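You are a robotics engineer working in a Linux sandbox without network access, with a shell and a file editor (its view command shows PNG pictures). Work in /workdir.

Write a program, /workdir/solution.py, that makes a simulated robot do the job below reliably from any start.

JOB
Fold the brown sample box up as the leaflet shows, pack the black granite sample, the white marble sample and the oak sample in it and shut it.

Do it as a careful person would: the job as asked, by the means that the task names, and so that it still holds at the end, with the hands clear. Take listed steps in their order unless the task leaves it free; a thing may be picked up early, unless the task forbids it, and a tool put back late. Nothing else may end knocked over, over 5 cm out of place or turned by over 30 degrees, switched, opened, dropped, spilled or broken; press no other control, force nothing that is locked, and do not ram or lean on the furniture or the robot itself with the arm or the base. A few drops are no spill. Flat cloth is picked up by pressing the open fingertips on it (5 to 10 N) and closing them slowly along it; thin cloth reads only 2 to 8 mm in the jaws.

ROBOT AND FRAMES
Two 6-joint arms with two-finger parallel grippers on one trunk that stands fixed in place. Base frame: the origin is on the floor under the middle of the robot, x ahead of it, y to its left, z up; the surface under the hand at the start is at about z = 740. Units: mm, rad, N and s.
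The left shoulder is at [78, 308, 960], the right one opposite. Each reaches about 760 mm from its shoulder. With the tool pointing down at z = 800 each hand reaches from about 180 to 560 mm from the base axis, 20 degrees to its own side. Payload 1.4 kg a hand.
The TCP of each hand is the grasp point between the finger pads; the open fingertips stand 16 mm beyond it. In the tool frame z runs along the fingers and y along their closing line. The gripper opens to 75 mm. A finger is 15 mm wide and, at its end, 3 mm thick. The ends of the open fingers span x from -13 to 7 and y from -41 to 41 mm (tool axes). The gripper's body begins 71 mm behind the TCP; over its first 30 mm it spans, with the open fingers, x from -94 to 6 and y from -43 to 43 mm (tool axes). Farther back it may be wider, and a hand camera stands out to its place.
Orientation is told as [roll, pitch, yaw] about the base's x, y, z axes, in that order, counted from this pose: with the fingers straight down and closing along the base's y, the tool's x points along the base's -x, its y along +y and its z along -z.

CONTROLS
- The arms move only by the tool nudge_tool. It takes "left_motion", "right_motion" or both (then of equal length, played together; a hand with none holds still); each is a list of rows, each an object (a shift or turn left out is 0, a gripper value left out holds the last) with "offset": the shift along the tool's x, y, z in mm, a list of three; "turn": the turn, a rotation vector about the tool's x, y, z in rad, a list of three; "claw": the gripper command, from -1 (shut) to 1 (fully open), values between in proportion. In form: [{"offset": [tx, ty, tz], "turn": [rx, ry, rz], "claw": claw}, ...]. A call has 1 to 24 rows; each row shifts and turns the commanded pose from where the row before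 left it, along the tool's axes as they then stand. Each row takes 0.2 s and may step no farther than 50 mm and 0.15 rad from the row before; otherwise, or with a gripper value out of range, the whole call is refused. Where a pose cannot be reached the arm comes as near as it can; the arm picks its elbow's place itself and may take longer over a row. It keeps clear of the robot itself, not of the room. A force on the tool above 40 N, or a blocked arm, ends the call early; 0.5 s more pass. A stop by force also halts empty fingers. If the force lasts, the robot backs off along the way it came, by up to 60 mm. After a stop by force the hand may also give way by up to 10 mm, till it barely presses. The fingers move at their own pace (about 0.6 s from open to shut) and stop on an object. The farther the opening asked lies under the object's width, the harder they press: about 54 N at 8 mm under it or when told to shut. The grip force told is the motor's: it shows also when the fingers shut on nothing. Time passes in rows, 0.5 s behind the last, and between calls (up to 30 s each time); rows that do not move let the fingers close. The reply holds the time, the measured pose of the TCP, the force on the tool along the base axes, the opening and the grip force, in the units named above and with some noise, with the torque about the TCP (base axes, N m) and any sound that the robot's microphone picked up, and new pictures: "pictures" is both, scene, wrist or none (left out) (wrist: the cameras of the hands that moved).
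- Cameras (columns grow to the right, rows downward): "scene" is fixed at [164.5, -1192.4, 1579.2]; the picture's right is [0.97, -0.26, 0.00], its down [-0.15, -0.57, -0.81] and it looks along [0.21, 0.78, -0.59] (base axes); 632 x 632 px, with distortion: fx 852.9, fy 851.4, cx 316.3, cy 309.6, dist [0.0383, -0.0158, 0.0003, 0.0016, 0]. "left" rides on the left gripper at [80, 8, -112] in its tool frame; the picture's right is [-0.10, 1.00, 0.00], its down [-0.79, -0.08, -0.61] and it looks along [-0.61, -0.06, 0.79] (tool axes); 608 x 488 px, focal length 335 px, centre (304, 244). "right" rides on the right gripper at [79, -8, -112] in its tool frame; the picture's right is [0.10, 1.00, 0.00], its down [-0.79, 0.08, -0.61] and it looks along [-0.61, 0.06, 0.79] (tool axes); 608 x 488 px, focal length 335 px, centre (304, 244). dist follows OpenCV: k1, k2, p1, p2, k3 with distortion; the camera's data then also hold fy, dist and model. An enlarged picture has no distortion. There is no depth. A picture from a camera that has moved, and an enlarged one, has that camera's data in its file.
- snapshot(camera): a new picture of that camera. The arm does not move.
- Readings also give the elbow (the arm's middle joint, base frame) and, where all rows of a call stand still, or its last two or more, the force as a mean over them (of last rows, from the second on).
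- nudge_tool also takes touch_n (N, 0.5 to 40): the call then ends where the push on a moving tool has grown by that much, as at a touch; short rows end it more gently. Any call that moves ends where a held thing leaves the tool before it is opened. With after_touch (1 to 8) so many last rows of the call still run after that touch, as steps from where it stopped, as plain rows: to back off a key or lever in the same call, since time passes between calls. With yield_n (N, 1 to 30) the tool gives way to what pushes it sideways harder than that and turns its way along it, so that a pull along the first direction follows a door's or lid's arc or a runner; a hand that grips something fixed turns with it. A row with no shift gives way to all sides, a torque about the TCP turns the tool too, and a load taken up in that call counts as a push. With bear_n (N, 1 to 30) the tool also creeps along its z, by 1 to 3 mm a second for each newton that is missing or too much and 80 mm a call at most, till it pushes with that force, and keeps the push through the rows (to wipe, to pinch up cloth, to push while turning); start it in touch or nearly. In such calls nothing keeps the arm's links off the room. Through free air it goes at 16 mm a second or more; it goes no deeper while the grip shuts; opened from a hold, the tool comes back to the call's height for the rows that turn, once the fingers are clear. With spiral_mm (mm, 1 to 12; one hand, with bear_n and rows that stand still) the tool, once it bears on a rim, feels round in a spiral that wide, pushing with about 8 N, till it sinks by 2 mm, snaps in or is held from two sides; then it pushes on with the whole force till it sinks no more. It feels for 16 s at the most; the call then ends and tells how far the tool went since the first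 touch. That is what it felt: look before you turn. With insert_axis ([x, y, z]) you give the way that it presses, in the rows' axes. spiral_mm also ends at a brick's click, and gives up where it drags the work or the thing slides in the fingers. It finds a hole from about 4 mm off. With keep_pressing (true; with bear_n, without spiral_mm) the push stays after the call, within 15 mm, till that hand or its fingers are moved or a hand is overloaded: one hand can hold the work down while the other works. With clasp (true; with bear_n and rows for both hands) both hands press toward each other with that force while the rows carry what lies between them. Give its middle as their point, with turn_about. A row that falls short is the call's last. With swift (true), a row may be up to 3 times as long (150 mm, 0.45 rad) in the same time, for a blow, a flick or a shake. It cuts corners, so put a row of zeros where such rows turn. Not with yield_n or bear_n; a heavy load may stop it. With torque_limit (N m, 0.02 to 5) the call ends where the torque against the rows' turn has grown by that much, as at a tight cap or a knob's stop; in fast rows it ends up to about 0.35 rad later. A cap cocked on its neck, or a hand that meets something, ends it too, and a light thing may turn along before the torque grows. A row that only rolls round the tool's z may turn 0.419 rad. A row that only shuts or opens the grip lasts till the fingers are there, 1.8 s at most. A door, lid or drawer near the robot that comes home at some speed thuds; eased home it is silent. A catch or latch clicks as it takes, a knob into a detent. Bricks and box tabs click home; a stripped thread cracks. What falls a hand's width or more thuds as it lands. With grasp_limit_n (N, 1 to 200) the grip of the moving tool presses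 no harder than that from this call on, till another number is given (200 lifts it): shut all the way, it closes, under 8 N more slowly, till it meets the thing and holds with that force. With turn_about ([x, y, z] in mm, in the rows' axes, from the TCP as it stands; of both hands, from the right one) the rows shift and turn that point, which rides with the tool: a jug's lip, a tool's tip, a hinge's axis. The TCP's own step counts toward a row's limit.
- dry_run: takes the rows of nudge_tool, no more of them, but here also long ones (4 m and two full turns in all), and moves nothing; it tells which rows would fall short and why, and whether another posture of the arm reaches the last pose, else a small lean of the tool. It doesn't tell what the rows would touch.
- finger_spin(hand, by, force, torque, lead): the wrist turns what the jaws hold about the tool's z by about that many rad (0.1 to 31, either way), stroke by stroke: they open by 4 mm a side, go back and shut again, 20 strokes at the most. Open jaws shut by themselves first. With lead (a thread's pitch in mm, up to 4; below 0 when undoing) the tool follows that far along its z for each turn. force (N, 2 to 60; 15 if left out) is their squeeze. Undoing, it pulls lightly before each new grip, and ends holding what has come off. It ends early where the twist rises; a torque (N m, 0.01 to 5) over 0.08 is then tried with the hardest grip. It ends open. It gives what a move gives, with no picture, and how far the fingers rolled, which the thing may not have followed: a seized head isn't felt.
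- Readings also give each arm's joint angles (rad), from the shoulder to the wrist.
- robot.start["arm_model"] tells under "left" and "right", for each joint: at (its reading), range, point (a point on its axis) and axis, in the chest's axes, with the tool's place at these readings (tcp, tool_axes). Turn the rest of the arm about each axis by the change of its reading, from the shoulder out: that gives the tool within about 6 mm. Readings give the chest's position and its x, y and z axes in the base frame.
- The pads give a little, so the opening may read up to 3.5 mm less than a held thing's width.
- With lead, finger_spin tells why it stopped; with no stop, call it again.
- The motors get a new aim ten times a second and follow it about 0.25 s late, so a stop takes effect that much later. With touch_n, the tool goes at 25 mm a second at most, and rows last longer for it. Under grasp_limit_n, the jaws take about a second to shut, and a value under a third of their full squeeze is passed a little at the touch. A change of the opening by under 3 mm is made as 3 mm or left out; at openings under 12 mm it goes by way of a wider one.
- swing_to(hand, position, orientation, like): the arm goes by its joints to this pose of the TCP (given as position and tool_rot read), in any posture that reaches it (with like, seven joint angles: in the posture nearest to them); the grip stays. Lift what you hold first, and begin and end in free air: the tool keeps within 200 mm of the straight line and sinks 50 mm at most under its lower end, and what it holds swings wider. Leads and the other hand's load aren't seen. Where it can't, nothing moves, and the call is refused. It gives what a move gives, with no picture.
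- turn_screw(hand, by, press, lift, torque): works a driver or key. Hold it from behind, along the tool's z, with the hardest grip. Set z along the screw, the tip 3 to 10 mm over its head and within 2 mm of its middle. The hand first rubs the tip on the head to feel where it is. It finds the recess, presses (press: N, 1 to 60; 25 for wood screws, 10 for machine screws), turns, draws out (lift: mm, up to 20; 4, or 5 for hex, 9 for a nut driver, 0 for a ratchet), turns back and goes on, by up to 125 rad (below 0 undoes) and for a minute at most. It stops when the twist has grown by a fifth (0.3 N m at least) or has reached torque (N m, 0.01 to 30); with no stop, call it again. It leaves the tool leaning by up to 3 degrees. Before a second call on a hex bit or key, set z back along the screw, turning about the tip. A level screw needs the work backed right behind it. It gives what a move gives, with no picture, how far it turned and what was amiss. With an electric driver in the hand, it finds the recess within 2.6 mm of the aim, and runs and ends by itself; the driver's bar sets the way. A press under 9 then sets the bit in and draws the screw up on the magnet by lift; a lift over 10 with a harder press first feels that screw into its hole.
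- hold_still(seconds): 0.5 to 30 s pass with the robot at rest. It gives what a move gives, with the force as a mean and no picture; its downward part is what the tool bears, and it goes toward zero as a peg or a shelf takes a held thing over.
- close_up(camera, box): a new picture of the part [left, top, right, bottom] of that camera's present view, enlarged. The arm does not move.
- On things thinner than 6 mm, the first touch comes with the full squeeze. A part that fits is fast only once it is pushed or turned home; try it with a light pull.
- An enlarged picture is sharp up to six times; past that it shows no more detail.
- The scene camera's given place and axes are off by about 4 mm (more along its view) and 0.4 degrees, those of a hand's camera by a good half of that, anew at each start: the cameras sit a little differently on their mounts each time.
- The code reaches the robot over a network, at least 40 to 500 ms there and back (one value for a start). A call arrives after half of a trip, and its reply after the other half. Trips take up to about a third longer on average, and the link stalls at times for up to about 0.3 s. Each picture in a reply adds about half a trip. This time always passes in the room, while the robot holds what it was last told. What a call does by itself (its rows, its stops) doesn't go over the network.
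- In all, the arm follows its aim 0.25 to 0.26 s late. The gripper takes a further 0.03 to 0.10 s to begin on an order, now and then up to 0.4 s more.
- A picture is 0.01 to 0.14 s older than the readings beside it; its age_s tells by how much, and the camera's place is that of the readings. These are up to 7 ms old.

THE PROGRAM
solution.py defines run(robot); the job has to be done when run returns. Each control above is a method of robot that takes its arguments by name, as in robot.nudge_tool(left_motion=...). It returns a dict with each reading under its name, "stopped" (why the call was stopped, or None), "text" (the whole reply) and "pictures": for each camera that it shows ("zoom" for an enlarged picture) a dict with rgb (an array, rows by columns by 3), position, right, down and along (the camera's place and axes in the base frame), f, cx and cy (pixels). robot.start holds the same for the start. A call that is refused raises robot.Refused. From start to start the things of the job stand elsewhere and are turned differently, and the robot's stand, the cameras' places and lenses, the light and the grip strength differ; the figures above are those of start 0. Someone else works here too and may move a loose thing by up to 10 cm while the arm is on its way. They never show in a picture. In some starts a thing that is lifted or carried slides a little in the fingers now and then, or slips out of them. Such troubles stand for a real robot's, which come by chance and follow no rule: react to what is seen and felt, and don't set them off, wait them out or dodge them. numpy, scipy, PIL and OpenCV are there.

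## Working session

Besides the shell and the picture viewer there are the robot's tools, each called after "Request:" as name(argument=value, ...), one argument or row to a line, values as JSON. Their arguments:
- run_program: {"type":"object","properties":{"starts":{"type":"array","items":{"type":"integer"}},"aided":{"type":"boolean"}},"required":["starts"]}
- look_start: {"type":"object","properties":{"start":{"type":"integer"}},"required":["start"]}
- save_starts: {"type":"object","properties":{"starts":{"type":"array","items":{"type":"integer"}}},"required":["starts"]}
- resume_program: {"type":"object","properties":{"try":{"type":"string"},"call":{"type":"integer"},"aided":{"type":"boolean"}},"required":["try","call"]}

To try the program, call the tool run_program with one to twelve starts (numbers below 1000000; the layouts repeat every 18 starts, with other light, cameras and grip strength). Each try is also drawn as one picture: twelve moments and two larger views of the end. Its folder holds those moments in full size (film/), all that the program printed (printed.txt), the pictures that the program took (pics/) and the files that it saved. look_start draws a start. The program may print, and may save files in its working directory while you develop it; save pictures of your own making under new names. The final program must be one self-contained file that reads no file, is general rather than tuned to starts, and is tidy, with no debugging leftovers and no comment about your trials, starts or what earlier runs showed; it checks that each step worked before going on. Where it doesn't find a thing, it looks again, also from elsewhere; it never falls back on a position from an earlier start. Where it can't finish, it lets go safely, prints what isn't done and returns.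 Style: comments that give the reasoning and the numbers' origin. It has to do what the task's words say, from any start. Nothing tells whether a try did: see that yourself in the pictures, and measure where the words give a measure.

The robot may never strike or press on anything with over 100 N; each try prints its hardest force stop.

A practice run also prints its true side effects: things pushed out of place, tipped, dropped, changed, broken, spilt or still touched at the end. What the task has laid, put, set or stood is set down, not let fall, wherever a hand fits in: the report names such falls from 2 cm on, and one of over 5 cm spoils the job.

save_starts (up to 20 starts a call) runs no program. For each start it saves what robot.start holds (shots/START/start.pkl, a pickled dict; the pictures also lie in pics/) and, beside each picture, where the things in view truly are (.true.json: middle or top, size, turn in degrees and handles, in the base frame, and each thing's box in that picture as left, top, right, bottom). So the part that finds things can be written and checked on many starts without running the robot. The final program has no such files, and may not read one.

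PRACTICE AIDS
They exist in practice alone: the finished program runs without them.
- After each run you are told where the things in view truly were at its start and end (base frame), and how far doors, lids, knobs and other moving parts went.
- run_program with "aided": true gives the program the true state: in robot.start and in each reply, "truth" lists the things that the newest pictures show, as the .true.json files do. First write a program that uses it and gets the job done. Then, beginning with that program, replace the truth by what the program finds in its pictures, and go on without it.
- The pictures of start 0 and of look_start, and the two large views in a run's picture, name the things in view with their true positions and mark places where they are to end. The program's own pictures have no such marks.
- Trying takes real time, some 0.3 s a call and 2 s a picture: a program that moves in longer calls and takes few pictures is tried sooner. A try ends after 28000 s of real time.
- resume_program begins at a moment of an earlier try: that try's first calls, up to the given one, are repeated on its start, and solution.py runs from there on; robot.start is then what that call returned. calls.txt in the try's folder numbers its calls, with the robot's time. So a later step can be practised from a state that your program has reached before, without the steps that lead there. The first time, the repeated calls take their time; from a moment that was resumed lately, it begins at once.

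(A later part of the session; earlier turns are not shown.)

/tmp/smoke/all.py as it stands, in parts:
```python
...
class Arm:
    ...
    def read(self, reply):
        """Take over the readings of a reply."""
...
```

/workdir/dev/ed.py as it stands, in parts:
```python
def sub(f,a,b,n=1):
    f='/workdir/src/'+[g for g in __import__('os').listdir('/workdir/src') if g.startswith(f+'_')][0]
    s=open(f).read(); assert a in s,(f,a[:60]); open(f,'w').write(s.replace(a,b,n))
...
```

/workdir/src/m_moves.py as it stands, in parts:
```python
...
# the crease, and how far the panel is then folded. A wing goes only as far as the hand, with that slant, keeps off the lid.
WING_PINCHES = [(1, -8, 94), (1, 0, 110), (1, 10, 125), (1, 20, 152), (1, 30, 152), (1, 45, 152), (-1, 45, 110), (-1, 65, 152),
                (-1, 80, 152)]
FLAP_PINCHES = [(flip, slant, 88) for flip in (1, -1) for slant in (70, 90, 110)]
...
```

```bash
cd /workdir && sed -n 262,400p src/m_moves.py
```

```text
    withdraw(rig, other(h))
    if look(rig, box.folded({name: 85, side: 76}), rig.loose, HANDS).angles[name] > (75 if "front" in name else 84) - rig.setbacks:
        rig.done.add(name)


# The front wall is rolled over in one sweep. The leading fingertip gets under the raised inner wall, lifts the front wall
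# by it, and turns it down inside, while the jaws open so that the other finger ends outside the front wall.
# Folds of the front wall, its top and the inner wall; the jaws' opening; the tool's outward lean; its push along y and z.
ROLL = A([(0, 4, 0, 0, 38, -1, 0), (2, 22, 4, 0, 38, -.5, 1), (12, 33, 8, 0, 38, -.7, 1), (30, 33, 8, 40, 38, -1, .7),
          (50, 33, 8, 56, 38, -1, 0), (70, 33, 8, 56, 38, -1, -.3), (88, 34, 8, 56, 38, -1, -.6), (89, 52, 12, 56, 32, -.7, -1.5),
          (88, 60, 30, 52, 20, 0, -2.5), (88, 55, 62, 44, 10, .3, -2.5), (88, 55, 85, 36, 4, .5, -2.5), (88, 55, 97, 29, 0, .5, -2)])
# Once these creases are bent, the outer finger raises the wall instead: y and z of its tip, and the rest as above.
ROLL_AGAIN = A([(142, 6, 75, 38, 0, 0), (128, 6, 75, 38, -1.5, 0), (119, 14, 75, 38, -1.5, 0), (113, 23, 75, 38, -1.5, 0),
                (106, 30, 75, 38, -1.5, 0), (97, 36, 75, 38, -1.5, 0), (88, 41, 75, 38, -2, 0), (84, 45, 66, 38, -2, .5),
                (84, 46, 44, 38, -2, .5), (84, 43, 42, 36, -2, 0), (84, 40, 37, 22, -2, -1), (84, 36, 32, 8, -1.5, -2.5),
                (85, 26, 29, 0, -1, -2)])
# Tilted by 26 degrees along the wall, the gripper comes down on the wall's top with its palm (tool axes, from the fingertips).
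# The fingers pinch 60 mm off the wall's middle, so that the palm bears between the two tabs.
PINCH_X, PALM_TILT, PALM = -60, 26, A([-88, 0, -87.0])


def roll_path(box, setbacks):
    """Rows of y and z of the leading fingertip, 12 mm from the inner wall's edge, followed by the last columns of ROLL."""
    if box.angles["top"] + box.angles["inner"] > (70, 70, 70, 58, 82)[setbacks % 5]:
        return A([(y - width * cosd(lean), z + width * sind(lean), width, lean, *push) for y, z, width, lean, *push in ROLL_AGAIN])
    # Creases that are already bent give way sooner.
    least = [0, 17 + 1.1 * box.angles["top"], 8 + 1.1 * box.angles["inner"]]
    path = [(188, 5, 0, 38, 0, 0)]
    for row in ROLL:
        folds = np.maximum(row[:3], np.minimum(least, 62) * (10 < row[0] and row[2] < 40))
        path.append((*Box([0, 0, 0], dict(zip(("front", "top", "inner"), folds))).on("inner", 34)[1:] + [0, 1 - TABLE], *row[3:]))
    return A(path)


def astride(box, flip, y, z, width, lean=0, x=PINCH_X, tilt=PALM_TILT, twist=0):
    """Jaws across the front wall, with the inner fingertip at y and z. As the tool comes upright it shifts to where it will pinch."""
    R = leaning(box.R[:, 1], lean, tilt * flip, flip) @ Rz(twist * lean / 38)
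    return box.at(np.interp(lean, (10, 38), (PINCH_X, x)) * flip, y, z) + flip * R[:, 1] * width / 2, R


def press_past_ears(rig, h, flip, tilt):
    """Press the inner wall down over the front ears, whose corners stand proud while the side walls lean outward.

    It gives way all at once. The arm is a spring of 0.34 N a mm, so a push that is in proportion to the fingertips' height can't
    throw them on the table. Before each harder push the hand eases off, which lets a caught ear spring back.
    """
    arm, box = rig.arms[h], rig.box
    for stiffness in (0.14, 0.19, 0.24, 0.28, 0.32, 0.36, 0.38):
        z = arm.height()
        if z < 27:
            break
        y = np.interp(z, [25, 35, 45], [56, 49, 43])
        push = stiffness * z * box.R @ [0, max(3, 48 - z) / 60, -1]
        rig.play({h: [(arm.ik(*astride(box, flip, y, z + dz, 88 - y, tilt=tilt))[0], claw_of(88 - y), t * push)
                      for dz, t in [(8, 0)] * (5 if z > 35 else 0) + [(0, 0.3), (-3, 0.7), (-6, 1), (-6, 1), (-6, 1), (-6, 0.5)]]})
    if arm.height() > 33:
        raise Failed("the inner wall rests on an ear")


def click_home(rig, h, flip, tilt):
    """Pinch the double wall and press on its top till the tabs are heard to drop into their slots."""
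    arm, box = rig.arms[h], rig.box
    X, Y = box.R[:, 0], box.R[:, 1]

    def press(f, y, width, rest, up=3, **kw):
        """Bear on the palm with the force f, or lift it by up, with the jaws' middle at y."""
        p, R = astride(box, flip, y, low, 0)
        F = -f * (EZ + 0.1 * Y)
        push = np.r_[F, cross(R @ PALM, F)] if f else None
        rig.play({h: [(arm.ik(p + (F / 12 if f else up * EZ) * k, R)[0], claw_of(width), push) for k in (0.9, 1)]}, rest=rest, **kw)
    rig.go(h, *astride(box, flip, 56, min(21, arm.height()), 28, tilt=tilt), claw=claw_of(28), rest=4, grasp_limit_n=20)
    if arm.width > 35 or rig.error(h) @ Y > 14:
        raise Failed("the inner wall doesn't turn down")
    # Tilt the tool. Friction on the card holds it back along the wall, and then the palm would land on the side wall.
    slide = 0
    for _ in range(3):
        slide -= np.clip(0.15 * rig.error(h) @ X, -2, 2)
        rig.go(h, *astride(box, flip, 56, 21, 28), step=15, claw=claw_of(31), push=slide * X + 1.5 * EZ, rest=2, grasp_limit_n=200)
        if abs(rig.error(h) @ X) < 10:
            break
    rig.play({h: [(arm.ik(*astride(box, flip, 56, z, 28))[0], arm.claw, None) for z in (16, 11)]})
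    if arm.height() > 28:
        raise Failed("the hand doesn't come down on the wall")
    low = np.clip(arm.height(), 13, 19)
    # Flatten the top under the palm. The jaws then open a little, for the wall's friction on the outer finger would lock it.
    press(14, 70, 28, 1)
    press(24, 70, 28, 1)
    press(24, 70, 37, 10)
    # The tabs scrape over the base, so the palm lets up while the jaws shut. At 9.4 mm the jaws hold them over their slots
    # without clamping them; opening to 22 mm lets tabs that went too far slide back.
    for attempt in range(4):
        press(0, 78 if attempt else 70, arm.width, 1)
        press(0, 78, 0, 5, grasp_limit_n=25)
        for _ in range(6):
            if arm.width > 12:
                press(0, 78, arm.width + 4, 2, 7, grasp_limit_n=200)
                press(0, 78, 0, 8, 7)
        if not 6 < arm.width < 20:
            raise Failed("the jaws don't shut on the double wall")
        press(14, 78, 0, 1, grasp_limit_n=25)
        press(24, 78, 0, 1)
        press(24, 78, 9.4, 6, grasp_limit_n=200)
        press(24, 78, 22, 6)
        if rig.clicked:
            break
    press(0, 78, 30, 1)


def roll_front(rig, box):
    """Raise the front wall, roll it over the front ears and click it home, while the other hand pins the base down."""
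    path = roll_path(box, rig.setbacks)
    options = pose_grid((1, -1), (PINCH_X, -20, 30), (-20, -10, 0, 10, 20), (-20, 0, 20))
    # The last pose is checked 15 mm too high, as the palm is meant to come close to the side wall.
    table = [[astride(box, flip, *k[:4], *way) for k in path[[0, 5, 7, 9, 11]]] + [astride(box, flip, 56, 35, 28)]
             for flip, *way in options]
    ps, Rs = A([[p for p, R in row] for row in table]), A([[R for p, R in row] for row in table])
    # The wall gets past the ears most surely with the fingers at its near end all the way; the other ways are for want of room.
    own = np.abs(options[:, 1:] - [PINCH_X, 0, 0]) @ [0.3, 0.4, 0.3] + 35 * (options[:, :2] != [1, PINCH_X]).any(1)
    cost, h, k, (ph, Rh) = stance(rig, ps, Rs, own, patch(box, "base", (-66, -50), (-30, 0, 30)), [],
                                  box.blocks(["front", "top", "inner"]), 45, 40)
    # Two hands so close together always cost about 20.
    yield cost - 20
    arm, (flip, *way) = rig.arms[h], options[k]
    first, R = astride(box, flip, *path[0, :4], *way)
    reach(rig, {other(h): (ph + 70 * EZ, Rh, claw_of(40)), h: (first + 65 * EZ, R, claw_of(path[0, 2]))}, box.blocks())
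    box = glance(rig, h, {"front": (0, 90), "top": (0, 90), "inner": (0, 110)} | dict.fromkeys(SIDES, (45, 90)))
    hold_down(rig, other(h), ph, Rh)
    rig.done -= {"upright " + side for side in SIDES}  # a roll that fails may push them outward
    first, R = astride(box, flip, *path[0, :4], *way)
    rig.play({h: rig.line(h, [(first + box.R @ [0, 8, 25], R), (first + box.R @ [0, 4, 2], R)], step=15)})
    arm.learn()
    path = np.vstack([np.linspace(a, b, 4)[1:] for a, b in zip(path[:-1], path[1:])])
    rig.play({h: [(arm.ik(*astride(box, flip, *k[:4], *way))[0], claw_of(k[2]), box.R @ [0, *k[4:]]) for k in path]})
    press_past_ears(rig, h, flip, way[1])
    for tilt in (way[1], PALM_TILT):
        if not rig.clicked:
            click_home(rig, h, flip, tilt)
    if not rig.clicked:
        raise Failed("the tabs don't click")
```

```bash
cd /workdir && cat src/w_flow.py src/n_pack.py
```

```text
# ---------------------------------------------------------------- the job
def look_round(rig, aside):
    """Find the blank from on high and calibrate the arms on it. Gives the high views and all views, if they agree."""
    high = {}
    for h in HANDS[::-1]:
        arm = rig.arms[h]
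        arm.cal, arm.cast = 0 * arm.cal, 0 * arm.cast
        high[h] = high_views(rig, h, aside)
        if not high[h]:
            return None
        arm.cast = colour_cast(high[h])
        for view in high[h]:
            view.place()
    overview = high["left"] + high["right"]
    box = find_blank(overview)
    if box is None:
        return None
    views = overview + [view for h in HANDS for view in close_views(rig, h, box, high[h])]
    for rough in (True, False):
        box, fitting = calibrate(rig, views, box, rough)
    rig.box = box
    return (overview, views) if all(sum(view.arm.name == h for view in fitting) >= 7 for h in HANDS) else None


def survey(rig):
    """Find the blank, the leaflet, the free part of the table and the samples; a sample not found here is sought when it is its
    turn.
    """
    found = next(filter(None, (look_round(rig, aside) for aside in (0, -15, 15, -35))), None)
    if not found:
        raise Failed("the flat box isn't to be seen")
    overview, views = found
    rig.leaflet = find_leaflet(views)
    map_table(rig, views, rig.box)
    rig.lost_at = rig.box.o
    for kind in SAMPLES:
        places = around(rig.lost_at, 280) if rig.samples else GRID[(rig.clear < 20) & (rig.firm > -50)][::2, :2]
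        pose = find_sample(overview, kind, places) if len(places) else None
        if pose is not None:
            rig.samples[kind], rig.lost_at = pose, A([*pose[:2], TABLE])


def open_steps(rig):
    """What is still to do, in the leaflet's order: (what, where it can be done, the move and its arguments)."""
    # The ears stop a side wall at 138 degrees; held there for 12 s, it rests at about 81.
    steps = [(side, stroke_job(side), stroke, side, 160, 12, 79) for side in SIDES]
    steps += [(ear, EARS_JOB, fold_ear, ear) for ear in EARS]
    steps += [("upright near side", upright_job("near side"), set_upright, "near side")]
    # A first bend in the top of the front wall lifts the inner wall's edge enough for a fingertip.
    steps += [("top", stroke_job("top"), stroke, "top", 90, 1, 12.5)]
    steps += [("upright far side", upright_job("far side"), set_upright, "far side")]
    steps = [step for step in steps if "back ear" in step[0]] if rig.clicked else steps + [("front wall", ROLL_JOB, roll_front)]
    # A slight bend in the flap gives a hold on the lid.
    steps += [("flap", stroke_job("flap"), stroke, "flap", 90, 1, 22), ("inspection", anywhere, inspect), ("back wall", LID_JOB, raise_lid)]
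    # The wings must rest square to go down inside the side walls. The flap is only half folded: its spring against the front wall
    # is what holds the lid shut.
    steps += [(wing, twist_job(rig.box, wing), twist, wing, wing, 85) for wing in WINGS]
    steps += [("flap in", lambda *at: LID_JOB(*at) + pack_job()(*at), twist, "flap", "flap in", 35)]
    steps += [(kind + " sample", pack_job(), pack, kind) for kind in SAMPLES]
    # The full box is moved only if it has been pushed well off its place.
    steps += [("lid", lambda *at: np.maximum(0, LID_JOB(*at) - 35), shut_lid)]
    done = rig.done | {"upright " + side for side in SIDES if rig.box.angles[side] > 78.5}
    return [step for step in steps if step[0] not in done]


def do_step(rig, steps, moves):
    """The first of the steps, or the move of the box that it needs first. Tells whether it was such a move."""
    what, where, move, *arguments = steps[0]
    box, stuck = rig.box, rig.setbacks % 4 == 3 and not moves
    doing, goal = move(rig, box, *arguments), box.pose
    cost = next(doing)
    # The box is moved if its place is poor or the step keeps failing there, twice in a row at most, but not for a sample's sake.
    if (where(rig, box.pose[None])[0] > 10 or cost > 45 or stuck) and moves < 2 and move != pack:
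        later = list(dict.fromkeys(step[1] for step in steps if step[1] != anywhere))[1:4]
        goal = site(rig, box, where, lambda b: next(move(rig, b, *arguments)), later, max(box.angles.values()) > 65, stuck)
    shifting = (goal != box.pose).any()
    if shifting:
        doing = carry(rig, box, goal)
        cost = next(doing)
    if cost > AWKWARD * (1 + rig.setbacks / 2):
        raise Failed("it is out of reach")
    next(doing, None)
    return shifting


def let_go(rig):
    """Take the push off a hand before its jaws open, or a finger that slips off would strike the table; then draw it back.

    The robot's guard cuts short even a standstill of a hand that is too near the other one. So the higher hand goes first and
    makes room, and only a failure to draw back counts.
    """
    blocks = rig.box.blocks() if rig.box else []
    for h, arm in rig.arms.items():
        if not arm.synced:
            rig.anchor(h)
    for h, arm in sorted(rig.arms.items(), key=lambda item: -item[1].height()):
        busy = arm.height() < 70 or arm.grip > 5 and 1 < arm.width < 8 or any(distance(arm.tip()[None], 0, *part) < 20 for part in blocks)
        if busy:
            with contextlib.suppress(Failed):
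                rig.play({h: [(arm.ik(*arm.true())[0], claw_of(min(75, arm.width)), None)]}, rest=2)
            with contextlib.suppress(Failed):
                rig.play({h: [(arm.aim, claw_of(min(75, arm.width + 22)), None)]}, rest=2, grasp_limit_n=200)
            p, R = arm.true(arm.aim)
            if arm.height() < 70:
                withdraw(rig, h, 120)
            else:
                rig.go(h, *above(arm, p - 45 * R[:, 2], R, 0))
        if rig.gap(h, arm.aim, arm.width, fixed=False) < 15:
            with contextlib.suppress(Failed):
                park(rig, h, blocks)


PATIENCE = 12  # tries of one step without any gain


def work(rig):
    """Do the open steps one by one. After a mishap, let go and look at the box before anything else."""
    upset, moves, setbacks, furthest = False, 0, collections.Counter(), collections.Counter()
    while steps := open_steps(rig):
        what = steps[0][0]
        rig.setbacks = setbacks[what]
        if rig.setbacks == PATIENCE:
            raise Failed("%d tries in a row failed" % PATIENCE)
        try:
            if upset:
                let_go(rig)
                look(rig, rig.box, rig.loose, HANDS)
                upset = False
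                continue
            if do_step(rig, steps, moves):
                moves += 1
                continue
        except Moved:
            pass
        except (Failed, ValueError, cv2.error) as trouble:  # the last two: a fit or a plan that finds nothing to work on
            print("%s: %s" % (what, trouble))
            upset = True
        gained = what in rig.done or rig.box.angles.get(what, 0) > furthest[what] + 6
        if gained:
            furthest[what] = rig.box.angles.get(what, 0)
        setbacks[what], moves = 0 if gained else setbacks[what] + 1, 0


def finish(rig):
    """Let go and take both hands clear of the table."""
    for _ in range(3):
        try:
            let_go(rig)
            for h in HANDS:
                park(rig, h, rig.box.blocks() if rig.box else [])
            return
        except Failed as trouble:
            print("drawing back: %s" % trouble)


def run(robot):
    rig = Rig(robot)
    try:
        survey(rig)
        work(rig)
        print("The box is folded, packed and shut.")
    except Exception as trouble:  # whatever it was, the hands must not stay on the box
        undone = [step[0] for step in open_steps(rig)] if rig.box else ["all of it"]
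        print("Gave up: %s. Not done: %s." % (trouble, ", ".join(undone)))
    finish(rig)


# ---------------------------------------------------------------- packing
# Side by side on the floor (box frame), with room for the fingers and clear of where the wings and the flap come down.
PLACES = dict(zip(SAMPLES, [(38, 24), (-38, 24), (0, -41)]))


def seek_sample(rig, kind):
    """Look for a sample where it was lost, then in the box, and then at one spot of the table after another."""
    blocks = rig.box.blocks()

    def views_of(spot, n):
        h, views = HANDS[int(spot[1] < -150)], []
        points = spot + pose_grid((-25, 0, 25), (-25, 0, 25), [15])

        def worth(q):
            camera = Camera(rig, h, q)
            in_sight = camera.at(camera.open, points) * (first_hit(rig.box, camera.p, points, 0) > 1)
            return 200 * in_sight.mean() + min([180] + [np.linalg.norm(camera.p - view.p) for view in views])
        for _ in range(n):
            views += look_from(rig, h, sorted(viewpoints(rig, h, spot, (250, 450), blocks, 50)[:60], key=worth, reverse=True)[:4], blocks)
        return views
    spots = GRID[50:90:20, 40:140:20].reshape(-1, 3)
    spots = spots[look_up(rig.firm, spots) > -30]
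    for spot in [rig.lost_at, rig.box.o, *spots[np.argsort(np.linalg.norm(spots - rig.lost_at, axis=1))]]:
        views = views_of(spot, 3)
        found = views and find_fallen(rig, views, kind, spot)
        if found:
            return find_fallen(rig, views + views_of(found[0], 2), kind, found[0]) or found
    raise Failed("the %s sample isn't to be seen" % kind)


def lying(pose):
    """Middle and axes of a level sample. It is taken to lie on the table: the fingers feel the board if it is there."""
    return A([*pose[:2], TABLE + SAMPLE_THICK / 2]), Rz(pose[2])


def lies_in(box, middle, R):
    """Within the walls and under the lid, give or take the 4 mm to which a sample's place is known."""
    corners = (middle + SAMPLE_CORNERS @ R.T - box.o) @ box.R
    return (np.abs(corners - [0, -5, 0]) < (90, 79, 50)).all()


def set_down(rig, h, over, put, blocks):
    """Carry what the hand holds over a place and lower it till it bears. Gives how much higher the hand stays than asked."""
    arm = rig.arms[h]

    def holding(move, *arguments, **more):
        before = arm.tip()
        move(*arguments, **more)
        rig.lost_at = A([*(before + arm.tip())[:2] / 2, TABLE])
        if arm.width < 40:
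            raise Failed("it has slipped out of the jaws")
    holding(withdraw, rig, h, over[0][2] - TABLE + 5)
    holding(rig.travel, h, arm.ik(*above(arm, *over, 0))[0], blocks=blocks)
    arm.learn()
    holding(rig.go, h, *put, step=10)
    return rig.error(h)[2]


def pack(rig, box, kind):
    """Take a sample by its edges, set it down on the box's floor, and see that it lies there.

    One that isn't at its known pose has been moved or has fallen; it is sought, and may lie tipped or in the box.
    """
    pose = rig.samples.pop(kind, None)
    middle, axes = seek_sample(rig, kind) if pose is None else lying(pose)
    rig.lost_at = middle
    # One that has fallen into the box, where the fingers can't get at it, is packed all the same.
    if rig.setbacks > 3 and lies_in(box, middle, axes):
        yield 0
        rig.done.add(kind + " sample")
        return
    others = ([box.at(*PLACES[other], CARD + 10) for other in SAMPLES if other + " sample" in rig.done], [box.R] * 3)
    in_the_way = (box.blocks() + [block(p, SAMPLE_CORNERS.max(0), R) for p, R in zip(*others)]
                  + [block(p + BOARD * EZ, SAMPLE_CORNERS.max(0), R) for p, R in map(lying, rig.samples.values())])

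    def closing(across):
        """The level line along which the jaws close, and by how much the sample is tipped about it."""
        e, normal = unit(axes[:, 1 - across] * [1, 1, 0]), axes[:, 2] * math.copysign(1, axes[2, 2])
        return e, math.degrees(math.atan2(cross(EZ, normal) @ e, normal[2]))

    def poses(across, tilt, tilt_down, flip, end):
        """Over the sample, at it, over its place and at that. At 80 mm it clears the 48 mm walls even if it slides in the jaws."""
        e, tipped = closing(across)
        R, R1 = leaning(e, 0, tilt, flip), leaning(end * box.R[:, 1 - across], 0, tilt_down, flip)
        p, high = middle + (lowest(R) - 7) * EZ, 80 + 0.3 * abs(tipped + tilt_down - tilt)
        return [(p + 85 * EZ, R), (p, R), (box.at(*PLACES[kind], high), R1), (box.at(*PLACES[kind], 1 + lowest(R1)), R1)]

    def own_cost(across, tilt, tilt_down, flip, end):
        e, tipped = closing(across)
        fingers = middle + pose_grid((-34 - 5 * across, 34 + 5 * across), (-6, 0, 6), (0, 20)) @ [e, cross(EZ, e), EZ]
        room = min(distance(fingers, 0, *part) for part in in_the_way)
        # Across its length the jaws have only 7 mm to spare on either side. It should come down level, and the fingers need room.
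        return (25 * across + 0.5 * max(abs(tilt), abs(tilt_down)) + abs(tipped + tilt_down - tilt)
                + 150 * max(0, abs(axes[2, 1 - across]) - 0.15) + 12 * max(0, 4 - room))
    options = [(across, tilt * flip, tilt_down * flip, flip, end) for across in (0, 1) for flip in (1, -1) for end in (1, -1)
               for tilt in range(-40, 31, 10) for tilt_down in (range(-40, 31, 10) if pose is None else [tilt])]
    cost, h, option, q = choose(rig, options, poses, own_cost, 60, near=box.blocks())
    yield cost - own_cost(*option)
    # Beside a fallen sample there may be little room, so every other try is made with the jaws less wide.
    arm, span = rig.arms[h], 75 if pose is not None or option[0] else 65 + 10 * (rig.setbacks % 2 == 0)
    clear_of(rig, h, q, box.blocks())
    reach(rig, {h: (*poses(*option)[0], claw_of(span))}, box.blocks())
    if pose is not None:
        seen = find_sample([View(rig, h)], kind, around(pose, 112))
        if seen is None:
            raise Moved
        seen[2] -= 180 * round((seen[2] - pose[2]) / 180)
        if np.linalg.norm(seen - pose) > 20:
            rig.samples[kind] = seen
            raise Moved
        middle, axes = lying(seen)
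    high, take, over, put = poses(*option)
    rig.go(h, take[0] + (38 if pose is not None else 55) * EZ, take[1], step=15)
    arm.learn()
    # Down till the fingertips touch what it lies on, and 4 mm up again, so that the sample bears first when it is set down.
    rig.go(h, *take, step=6)
    rig.go(h, take[0] + (rig.error(h)[2] + 4) * EZ, take[1])
    if arm.tip()[2] > take[0][2] + 23:
        raise Failed("the fingers don't get down beside the %s sample" % kind)
    rig.play({h: [(arm.aim, -1, None)]}, rest=3, grasp_limit_n=200)
    if not 44 < arm.width < 64:
        raise Failed("the %s sample isn't in the jaws" % kind)
    # Stopped more than a sample's thickness early, it stands on something: then it is taken back.
    try:
        inside = set_down(rig, h, over, put, box.blocks()) < over[0][2] - TABLE - 57
    except Failed:
        if arm.width < 40 or arm.height() < 28:
            raise
        inside = False
    if not inside:
        set_down(rig, h, high, take, box.blocks())
    rig.play({h: [(arm.aim, claw_of(arm.width + 10), None)]})
    withdraw(rig, h, 110)
    if not inside:
        raise Failed("the %s sample doesn't go down into the box" % kind)
    seen = find_sample([View(rig, h)], kind, around(put[0], 28), TABLE + CARD)
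    if seen is not None and lies_in(box, *lying(seen)):
        rig.done.add(kind + " sample")
    glance(rig, h, {})
```

```bash
cd /workdir && cat src/x_dev.py dev/e.py dev/e_tw.py dev/ed.py dev/tw3.py
```

```text
# ---------------------------------------------------------------- dev helpers
import pickle, time, traceback, glob, os
np.set_printoptions(precision=1, suppress=True, linewidth=200)
TRUE_NAME = {n: n.replace("far", "left").replace("near", "right") for n in PANELS}
TRUE_NAME.update({"front": "front wall", "top": "wall top", "inner": "inner wall", "back": "back wall", "flap": "lid flap", "far wing": "left lid wing", "near wing": "right lid wing"})
ABBR = {n: "".join(w[0] for w in n.split()) if " " in n else n for n in PANELS}
class Dev: chunk = 0; calls = 0; truth = {}; t = 0; delta = np.zeros(3); assist = False; looks = 0; stop = None; shown = {}; fresh = set(); rig = None; watch = ()
def log(*a):
    with open("log.txt", "a") as f: print(*a, file=f)
def true_pose():
    b = Dev.truth.get("brown sample box")
    return None if b is None else A([*b["centre"][:2], b["yaw"] % 360 - 180])
def true_angles(fresh=True): return {n: Dev.truth[t]["now"] for n, t in TRUE_NAME.items() if t in (Dev.fresh if fresh else Dev.truth)}
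def brief(d, lim=1.5): return " ".join("%s%.0f" % (ABBR[k], v) for k, v in d.items() if abs(v) > lim)
def take_truth(r):
    if r.get("truth"):
        T = {t["name"].replace("brown sample box ", ""): t for t in r["truth"]}
        Dev.truth.update(T); Dev.fresh = set(T)
_call = Rig.call
def call(self, name, **kw):
    n = len(kw.get("left_motion") or kw.get("right_motion") or ())
    if name == "nudge_tool" and Dev.chunk and n > Dev.chunk:
        for i in range(0, n, Dev.chunk):
            r = call(self, name, **{k: v[i:i + Dev.chunk] if "motion" in k else v for k, v in kw.items()})
            if r["stopped"]: break
        return r
    Dev.calls += 1
    r = _call(self, name, **kw)
    take_truth(r); Dev.t = r.get("t", Dev.t)
    if name == "dry_run":
        if "short" in r["text"]: log("   ! dry", r["text"][:150])
    elif name not in ("snapshot", "close_up"):
        s = "     %d t%.0f %s" % (Dev.calls, Dev.t, "" if name == "nudge_tool" else name[:5])
        for h, arm in self.arms.items():
            if self.box is not None and (h + "_motion" in kw or name == "hold_still" and arm.push is not None):
                p, R = arm.true(); b = self.box
                s += " %s(%.0f,%.0f,%.1f) e(%.0f,%.0f,%.0f) w%.1f g%.0f F%.0f" % (h[0], *(p - b.o) @ b.R, *self.error(h) @ b.R, arm.width, arm.grip, arm.force[2])
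        now = true_angles()
        s += " " + brief({k: v for k, v in now.items() if abs(v - Dev.shown.get(k, 0)) > 1}, -1)
        Dev.shown.update({k: v for k, v in now.items() if abs(v - Dev.shown.get(k, 0)) > 1})
        if self.box is not None and "brown sample box" in Dev.fresh:
            d = true_pose() + Dev.delta - self.box.pose
            if np.abs(d).max() > 3 or Dev.truth["brown sample box"]["tilt"]: s += " box(%.0f,%.0f,%.0f)^%d" % (*(d @ self.box.R)[:2], d[2], Dev.truth["brown sample box"]["tilt"])
        extra = [l[:110] for l in r["text"].split("\n") if not l.startswith(("t:", "left_", "right_", "chest", "left joints", "right joints", "stops so far"))]
        log(s, *["SLIP" if "left the tool" in l else "! " + l for l in extra])
    return r
Rig.call = call
def dump(views):
    return [dict(h=v.arm.name, png=cv2.imencode('.png', v.rgb)[1], f=v.f, centre=v.centre, q=v.q, width=v.width, mate_q=v.mate_q, mate_width=v.mate_width) for v in views]
VIEWS = []
_vinit = View.__init__
def vinit(self, rig, h): _vinit(self, rig, h); VIEWS.append(self); self.truth = true_angles(), true_pose() if "brown sample box" in Dev.fresh else None
View.__init__ = vinit
def keep(kind, rig, views, **kw):
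    Dev.looks += 1
    ang = {k: v for view in views for k, v in view.truth[0].items()}
    pose = ([v.truth[1] + Dev.delta for v in views if v.truth[1] is not None] or [None])[-1]
    pickle.dump(dict(kind=kind, views=dump(views), cal={h: (a.cal, a.cast) for h, a in rig.arms.items()}, angles=ang, pose=pose, things=Dev.truth, **kw), open("v%04d_%s.pkl" % (Dev.calls, kind), "wb"))
    return ang, pose
def wrap(name):
    def deco(f):
        old = globals()[name]
        globals()[name] = lambda *a, **k: f(old, *a, **k)
    return deco
@wrap("look")
def _(old, rig, expected, loose, hands=(), *a, **k):
    n, t = len(VIEWS), time.process_time()
    box = old(rig, expected, loose, hands, *a, **k)
    views = VIEWS[n:]; del VIEWS[n:]
    ang, pose = keep("look", rig, views, expected=(expected.pose, expected.angles), loose=loose, got=(box.pose, box.angles))
    err = {k: box.angles[k] - v for k, v in ang.items()}
    log("  look", Dev.calls, "".join(v.arm.name[0] for v in views), [round(outline_share(v, box), 2).item() for v in views], box.pose, brief({k: box.angles[k] for k in loose}, -1),
        "| err", None if pose is None else box.pose - pose, brief(err, 2.5), "cpu%.1f" % (time.process_time() - t))
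    if Dev.assist:
        bad = pose is not None and np.abs((box.pose - pose) * [1, 1, 3]).max() > 8
        rig.box = Box(pose if bad else box.pose, box.angles | {k: v for k, v in ang.items() if abs(err[k]) > 3})
    return rig.box
@wrap("glance")
def _(old, rig, h, *a):
    n, before = len(VIEWS), rig.box
    try: return old(rig, h, *a)
    finally:
        view = VIEWS[n]; del VIEWS[n:]
        keep("glance", rig, [view], expected=(before.pose, before.angles))
        log("    glance", h[0], rig.box.pose - before.pose, round(outline_share(view, rig.box), 2))
@wrap("find_sample")
def _(old, views, kind, *a, **k):
    pose = old(views, kind, *a, **k)
    t = [t for n, t in Dev.truth.items() if n.startswith(kind)]
    if len(views) < 4: keep("sample", Dev.rig, views, sample=kind, args=a, kw=k)
    log("  sample", kind, pose, t and (t[0]["centre"], t[0]["yaw"] % 180))
    return pose
@wrap("find_fallen")
def _(old, rig, views, kind, near):
    t0 = time.process_time(); r = old(rig, views, kind, near)
    t = [t for n, t in Dev.truth.items() if n.startswith(kind)]
    keep("fallen", rig, views, sample=kind, near=near)
    log("  fallen", kind, r and ((r[0] - rig.box.o) @ rig.box.R, r[0] - [*Dev.delta[:2], 0], np.degrees(np.arcsin(np.abs(r[1][2, :2])))), t and (t[0]["centre"], t[0].get("tilt")), "cpu%.1f" % (time.process_time() - t0))
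    return r
Dev.drop = None
@wrap("set_down")
def _(old, rig, h, over, put, blocks):
    if Dev.drop and sum(" sample" in d for d in rig.done) == Dev.drop[0]:
        arm, y = rig.arms[h], Dev.drop[1]; Dev.drop = None
        withdraw(rig, h, 85)
        q = np.linspace(arm.aim, arm.ik(*above(arm, *over, 0))[0], 100)
        rig.travel(h, q[np.argmin(np.abs((arm.true(q)[0] - rig.box.o) @ rig.box.R[:, 1] - y))], blocks=blocks)
        log("  FAKE DROP", y)
        rig.play({h: [(arm.aim, claw_of(arm.width + 9), None)]}); rig.play({h: [(arm.aim, -1, None)]}, rest=3)
    return old(rig, h, over, put, blocks)
@wrap("calibrate")
def _(old, rig, views, box, rough):
    box, fitting = old(rig, views, box, rough)
    if true_pose() is not None: Dev.delta = box.pose - true_pose()
    log("  cal", len(views), "".join(v.arm.name[0] for v in fitting), box.pose, Dev.delta)
    return box, fitting
@wrap("stance")
def _(old, *a, **k):
    r = old(*a, **k); log("    stance", r[1], round(r[0])); return r
@wrap("choose")
def _(old, *a, **k):
    r = old(*a, **k); log("    choose", r[1], round(r[0]), r[2]); return r
@wrap("site")
def _(old, rig, box, job, effort, later, *a):
    r = old(rig, box, job, effort, later, *a); log("  site", box.pose, r, [round(j(rig, p[None])[0]) for p in (box.pose, r) for j in [job]], [round(j(rig, r[None])[0]) for j in later]); return r
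class Stop(BaseException): pass
@wrap("do_step")
def _(old, rig, steps, *a):
    VIEWS.clear()
    d = {k: v for k, v in rig.__dict__.items() if k not in ("robot", "arms", "box")}
    pickle.dump((d, (rig.box.pose, rig.box.angles), {h: a.__dict__ for h, a in rig.arms.items()}, (Dev.calls, Dev.delta, Dev.truth)), open("c%04d.pkl" % Dev.calls, "wb"))
    log("STEP", steps[0][0], "call", Dev.calls, "t%.0f" % Dev.t, "setbacks %d" % rig.setbacks * bool(rig.setbacks))
    if Dev.stop and Dev.stop(steps[0][0]): raise Stop
    try: return old(rig, steps, *a)
    except (Failed, Moved, ValueError) as e: log("  FAILED", repr(e), [f.name for f in traceback.extract_tb(e.__traceback__) if f.name[0] not in "_<"]); raise
def load(robot, path):
    d, box, arms, (Dev.calls, Dev.delta, Dev.truth) = pickle.load(open(path, "rb"))
    rig = Rig.__new__(Rig); rig.__dict__.update(d); rig.arms = {}
    for h, a in arms.items():
        rig.arms[h] = Arm.__new__(Arm); rig.arms[h].__dict__.update(a)
    rig.robot, rig.box, rig.loose = robot, Box(*box), {}
    rig.__dict__.setdefault("leaflet", d.get("blocks"))
    if not hasattr(rig, "done"):
        a = rig.box.angles
        rig.done = {n for n in (*SIDES, *EARS, *WINGS) if a[n] > 60} | {n for n in ("top", "flap") if a[n] > 9} | {k + " sample" for k in rig.packed}
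        rig.done |= {"upright " + n for n in SIDES if a[n] > 79}
        rig.done |= {"back wall"} if a["back"] > 20 else set()
    return rig
def dev_run(robot, checkpoints=()):
    t = time.time(); take_truth(robot.start)
    try:
        if robot.start.get("t", 1) > 0:
            path = min(("/workdir/runs/%s/c%04d.pkl" % c for c in checkpoints), key=lambda p: mismatch(robot, p))
            Dev.rig = rig = load(robot, path)
        else:
            Dev.rig = rig = Rig(robot)
            try: survey(rig)
            finally: keep("survey", rig, VIEWS)
        work(rig)
        finish(rig)
        log("DONE"); print("DONE")
    except Stop: print("stopped")
    except Exception as e:
        log(traceback.format_exc()); print("ERROR", repr(e))
    log("END real %.0f sim %.0f cpu %.0f" % (time.time() - t, Dev.t, time.process_time()))
def mismatch(robot, path):
    arms = pickle.load(open(path, "rb"))[2]
    for h, pic in robot.start.get("pictures", {}).items():
        if h in arms:
            a = Arm.__new__(Arm); a.__dict__.update(arms[h]); p, R = a.fk(a.q)
            return np.linalg.norm(p + R @ a.cam_p - pic["position"])
    return sum(np.abs(A(robot.start[h + "_joint angles"])[JOINTS] - arms[h]["q"]).sum() for h in HANDS)


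def run(robot):
    Dev.stop = lambda what: Dev.t > 2600
    dev_run(robot)


@wrap("twist")
def _(old, *a):
    g = old(*a)
    yield next(g)
    Dev.chunk = CHUNK
    try: next(g, None)
    finally: Dev.chunk = 0
CHUNK = 4
def run(robot):
    Dev.stop = lambda what: "sample" in what or Dev.rig.setbacks > 1
    dev_run(robot, CK)
CK=[('080_start112',403)]
def sub(f,a,b,n=1):
    f='/workdir/src/'+[g for g in __import__('os').listdir('/workdir/src') if g.startswith(f+'_')][0]
    s=open(f).read(); assert a in s,(f,a[:60]); open(f,'w').write(s.replace(a,b,n))
def cut(f,a,b,new):
    """replace from a up to (not incl.) b; b None = end of the def/class starting at a"""
    import re
    f='/workdir/src/'+[g for g in __import__('os').listdir('/workdir/src') if g.startswith(f+'_')][0]
    s=open(f).read(); i=s.index(a)
    if b is None:
        m=re.search(r'\n\n\n',s[i:]); j=i+m.start()+1 if m else len(s)
    else: j=s.index(b,i)
    open(f,'w').write(s[:i]+new+s[j:])
import textwrap, os, re
W=130
def _f(f): return '/workdir/src/'+[g for g in os.listdir('/workdir/src') if g.startswith(f+'_')][0]
def note(f,anchor,text,nth=0):
    """comment before the nth line that holds anchor"""
    L=open(_f(f)).read().split('\n'); I=[i for i,l in enumerate(L) if anchor in l]; assert len(I)>nth,(f,anchor)
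    i=I[nth]; ind=re.match(' *',L[i])[0]
    L[i:i]=[x for p in text.split('\n') for x in textwrap.wrap(p,W,initial_indent=ind+'# ',subsequent_indent=ind+'# ',break_on_hyphens=False)]
    open(_f(f),'w').write('\n'.join(L))
def doc(f,anchor,text):
    """set the docstring of a def/class"""
    L=open(_f(f)).read().split('\n'); I=[i for i,l in enumerate(L) if l.strip().startswith(anchor)]; assert I,(f,anchor)
    i=I[0]; ind=re.match(' *',L[i])[0]+'    '; j=i+1
    if L[j].strip().startswith('"""'):
        while not (L[j].rstrip().endswith('"""') and (j>i+1 or len(L[j].strip())>3)): j+=1
        j+=1
    elif L[j].strip()=='pass': j+=1
    P=text.split('\n')
    if len(P)==1 and len(ind+text)+6<=W+4: new=[ind+'"""'+text+'"""']
    else:
        new=textwrap.wrap('"""'+P[0],W,initial_indent=ind,subsequent_indent=ind,break_on_hyphens=False)
        for p in P[1:]: new+=['']+textwrap.wrap(p,W,initial_indent=ind,subsequent_indent=ind,break_on_hyphens=False)
        new+=[ind+'"""']
    L[i+1:j]=new; open(_f(f),'w').write('\n'.join(L))
__name__='x'
exec(open('/workdir/dev/tw.py').read())
def log(*a): print(*a)
_st=stance
def stance(*a,**k):
    r=_st(*a,**k); global K; K=r; return r
for run in runs(sys.argv[1]):
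    try: rig,n=ck(run)
    except Exception: continue
    rig.done-={'flap in'}; rig.setbacks=0
    box=rig.box.folded({'far wing':0,'near wing':0,'flap':28}); print(run[-3:],box.pose)
    for name in (*WINGS,'flap'):
        for _ in range(3):
            rig.box=box; t=time.time()
            where=twist_job(box,name) if name!='flap' else (lambda *at: LID_JOB(*at) + pack_job()(*at))
            c=next(twist(rig,box,name,name,0)); w=where(rig,box.pose[None])[0]; s='   %-9s w%3.0f c%3.0f t%.1f'%(name,w,c,time.time()-t)
            if w>10 or c>45:
                later=[twist_job(box,'near wing')]*(name=='far wing')+[LID_JOB,pack_job()]
                box=Box(site(rig,box,where,lambda b:next(twist(rig,b,name,name,0)),later,True,False),box.angles)
                c=next(twist(rig,box,name,name,0)); s+=' -> %s w%3.0f c%3.0f t%.1f'%(box.pose,where(rig,box.pose[None])[0],c,time.time()-t)
            way=twists(box,name)[0][K[2]]; print(s,K[1],*way,flush=True)
            box=box.folded({name:0.63*(way[2][1]-12.5)})
            if box.angles[name]>85 or name=='flap': break
```

```bash
cd /workdir && cp -r src src_v20a && python3 - <<'E'
exec(open('dev/ed.py').read())
sub('m','(-1, 45, 110), (-1, 65, 152),\n                (-1, 80, 152)]','(-1, 45, 110), (-1, 55, 152),\n                (-1, 65, 152)]')
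E
cat dev/tw.py | head -30; (timeout 560 python3 dev/tw3.py '080_start10*' > /tmp/a.txt 2>&1; timeout 400 python3 dev/tw3.py '080_start12*' >> /tmp/a.txt 2>&1) & timeout 560 python3 dev/tw3.py '080_start11*' > /tmp/b.txt 2>&1; wait; cat /tmp/a.txt /tmp/b.txt
```

```text
exec(open('/workdir/dev/lib.py').read())
import re
def ck(run,what='black sample'):
    n=[int(re.search(r'call (\d+)',l)[1]) for l in open(run+'/log.txt') if l.startswith('STEP '+what)]
    return ckpt(run+'/c%04d.pkl'%n[0]),n[0]
def wing_grip(b,name,straight,tau):
    o,Rp=b.frames[name]; u,w=Rp[:,0],Rp[:,2]; t=b.frames['lid'][1][:,0]
    z=-(cosd(tau)*t+sind(tau)*u); x=straight*(sind(tau)*t-cosd(tau)*u)
    return o+(21+6.4*cosd(tau))*u+(77-34-6.4*sind(tau))*t, np.c_[x,cross(z,x),z]
if __name__=='__main__':
  rig,_=ck(runs('080_*')[0]); print(np.degrees(rig.arms['right'].lim).T)
  for run in runs('080_*'):
    rig,n=ck(run); box=rig.box.folded({'far wing':0,'near wing':0,'flap':28})
    print(run[-3:],n,box.pose,brief({k:box.angles[k] for k in('back','lid')}))
    if run!=runs('080_*')[1] and run!=runs('080_*')[2]: continue
    for name in WINGS:
        for straight,taus in((1,(10,20,30,45)),(-1,(50,65,80))):
            for tau in taus:
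                for beta in (38,55,75):
                    cs=[]
                    for a in range(0,151,15):
                        b=box.folded({'back':beta,'lid':0,name:a}); q,room=rig.arms['right'].ik(*wing_grip(b,name,straight,tau))
                        cs.append(strain(rig,'right',q,room,3,(),b.blocks(['flap'])))
                    print(name,straight,tau,beta,' '.join('%4d'%min(999,c) for c in cs))
108 [368.6 -71.    0.1]
   far wing  w  1 c  1 t2.1 right (1, -8) [39.  0.] [55. 94.]
   far wing  w  0 c 37 t1.0 right (-1, 55) [39.  85.3] [ 39. 152.]
   near wing w 21 c 29 t1.3 -> [388.6 -81.   10.1] w  0 c 27 t6.8 right (-1, 45) [39. 34.] [ 39. 110.]
   near wing w 54 c 54 t1.5 -> [358.6 -81.    2.6] w  0 c-11 t6.2 right (1, 20) [51.  78.4] [ 55. 152.]
   flap      w 17 c -6 t1.0 -> [358.6 -81.    2.6] w 17 c -6 t3.4 right (-1, 90) [39. 28.] [39. 88.]
109 [335.6 -16.4   7.8]
   far wing  w  0 c  1 t1.6 right (1, -8) [35.5  0. ] [51.5 94. ]
   far wing  w  0 c 21 t0.9 right (-1, 55) [35.5 85.3] [ 35.5 152. ]
   near wing w 12 c 35 t1.3 -> [335.6   3.6   2.8] w  0 c 25 t10.7 right (1, 20) [59.5 34. ] [ 35.5 152. ]
   flap      w  0 c -6 t1.2 right (-1, 110) [35.5 45. ] [35.5 88. ]
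123 [319.7 -46.   11. ]
   far wing  w  1 c  3 t1.3 right (1, -8) [48.6  0. ] [52.6 94. ]
   far wing  w  0 c  8 t1.0 right (-1, 55) [36.6 85.3] [ 36.6 152. ]
   near wing w402 c495 t1.1 -> [349.7  -6.   11. ] w  0 c 13 t11.7 right (-1, 45) [48.6 34. ] [ 36.6 110. ]
   near wing w  0 c -9 t1.1 right (1, 20) [36.6 78.4] [ 52.6 152. ]
   flap      w  0 c -9 t1.0 right (-1, 90) [36.6 28. ] [36.6 88. ]
124 [337.4 -49.9   7.7]
   far wing  w  1 c  3 t1.3 right (1, -8) [49.6  0. ] [53.6 94. ]
   far wing  w  0 c 42 t1.0 right (-1, 55) [37.6 85.3] [ 37.6 152. ]
   near wing w220 c102 t1.6 -> [327.4  -9.9   2.7] w  0 c 23 t14.0 right (1, 20) [61.6 34. ] [ 37.6 152. ]
   flap      w  0 c  6 t1.5 right (-1, 110) [37.6 45. ] [37.6 88. ]
125 [404.4  50.4   1.7]
   far wing  w  0 c -0 t1.2 right (1, -8) [37.6  0. ] [37.6 94. ]
   far wing  w 36 c 55 t0.9 -> [384.4  70.4  -0.8] w  2 c 24 t8.0 right (1, 30) [37.6 85.3] [ 69.6 152. ]
   near wing w  0 c -1 t0.9 right (1, 20) [37.6 34. ] [ 37.6 152. ]
   flap      w  2 c -3 t0.8 right (-1, 110) [37.6 45. ] [37.6 88. ]
111 [323.9 -31.8  10.4]
   far wing  w  1 c  3 t1.4 right (1, -8) [51.6  0. ] [55.6 94. ]
   far wing  w  0 c 49 t1.0 -> [323.9 -21.8   0.4] w  1 c 24 t10.6 right (-1, 55) [39.6 85.3] [ 39.6 152. ]
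   near wing w  0 c175 t1.6 -> [323.9  -1.8   2.9] w  0 c 25 t12.0 right (1, 20) [63.6 34. ] [ 39.6 152. ]
   flap      w  0 c -0 t1.4 right (-1, 110) [39.6 45. ] [39.6 88. ]
112 [361.5   6.6   0.9]
   far wing  w  0 c -1 t1.6 right (1, 0) [48.6  0. ] [ 52.6 110. ]
   far wing  w  0 c  4 t0.7 right (-1, 55) [36.6 95.4] [ 36.6 152. ]
   near wing w  3 c 10 t1.0 right (1, 20) [60.6 34. ] [ 36.6 152. ]
   flap      w  0 c -3 t1.1 right (-1, 110) [36.6 45. ] [36.6 88. ]
114 [ 355.1 -103.5   -1.1]
   far wing  w 25 c  1 t1.9 -> [ 395.1 -103.5   -1.1] w  3 c 11 t9.3 right (1, -8) [49.5  0. ] [53.5 94. ]
   far wing  w  0 c 46 t0.8 -> [ 375.1 -193.5   13.9] w  0 c 32 t14.9 right (-1, 55) [49.5 85.3] [ 37.5 152. ]
   near wing w  0 c  4 t0.8 right (-1, 45) [37.5  0. ] [ 37.5 110. ]
   near wing w485 c 78 t1.2 -> [ 365.1 -133.5    1.4] w  0 c  5 t7.1 right (1, 20) [61.5 78.4] [ 53.5 152. ]
   flap      w504 c -9 t1.0 -> [ 355.1 -103.5   -3.6] w 39 c -6 t3.1 right (-1, 90) [37.5 28. ] [37.5 88. ]
115 [ 301.3 -110.1   -0.4]
   far wing  w  0 c  1 t1.5 right (1, -8) [38.2  0. ] [54.2 94. ]
   far wing  w  0 c  6 t1.0 right (-1, 55) [38.2 85.3] [ 38.2 152. ]
   near wing w485 c486 t1.3 -> [ 321.3 -150.1    9.6] w  0 c  5 t8.4 right (-1, 45) [38.2 17. ] [ 38.2 110. ]
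   near wing w  1 c 25 t1.8 right (1, 20) [62.2 95.4] [ 54.2 152. ]
   flap      w505 c -7 t1.1 -> [ 311.3 -120.1    7.1] w 33 c -6 t4.0 right (-1, 90) [38.2 28. ] [38.2 88. ]
116 [347.  -78.1   0.5]
   far wing  w  5 c 16 t1.8 right (1, -8) [60.9 17. ] [52.9 94. ]
   far wing  w  0 c  5 t0.9 right (-1, 55) [36.9 85.3] [ 36.9 152. ]
   near wing w485 c375 t1.5 -> [267.  -98.1  30.5] w  0 c  0 t7.5 right (-1, 45) [36.9 17. ] [ 36.9 110. ]
   near wing w 38 c 63 t0.9 -> [327.  -78.1  10.5] w  0 c  8 t7.8 right (1, 20) [60.9 78.4] [ 52.9 152. ]
   flap      w 10 c-12 t1.0 right (-1, 90) [36.9 45. ] [36.9 88. ]
117 [357.8 -41.8   1.6]
   far wing  w  5 c  8 t1.8 right (1, -8) [62.5  0. ] [38.5 94. ]
   far wing  w  0 c 21 t0.9 right (-1, 55) [38.5 85.3] [ 38.5 152. ]
   near wing w 12 c 11 t1.3 -> [327.8 -31.8   4.1] w  0 c 26 t8.5 right (1, 30) [62.5 34. ] [ 38.5 152. ]
   flap      w  2 c -6 t1.2 right (-1, 90) [38.5 28. ] [38.5 88. ]
119 [319.7 -35.9   6.5]
   far wing  w 12 c  1 t1.3 -> [329.7 -15.9   1.5] w  0 c -1 t9.6 right (1, 0) [47.4  0. ] [ 51.4 110. ]
   far wing  w  0 c  8 t1.0 right (-1, 55) [35.4 95.4] [ 35.4 152. ]
   near wing w  0 c 34 t1.6 right (1, 30) [59.4 34. ] [ 35.4 152. ]
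   flap      w  0 c  6 t1.2 right (-1, 110) [35.4 45. ] [35.4 88. ]
```

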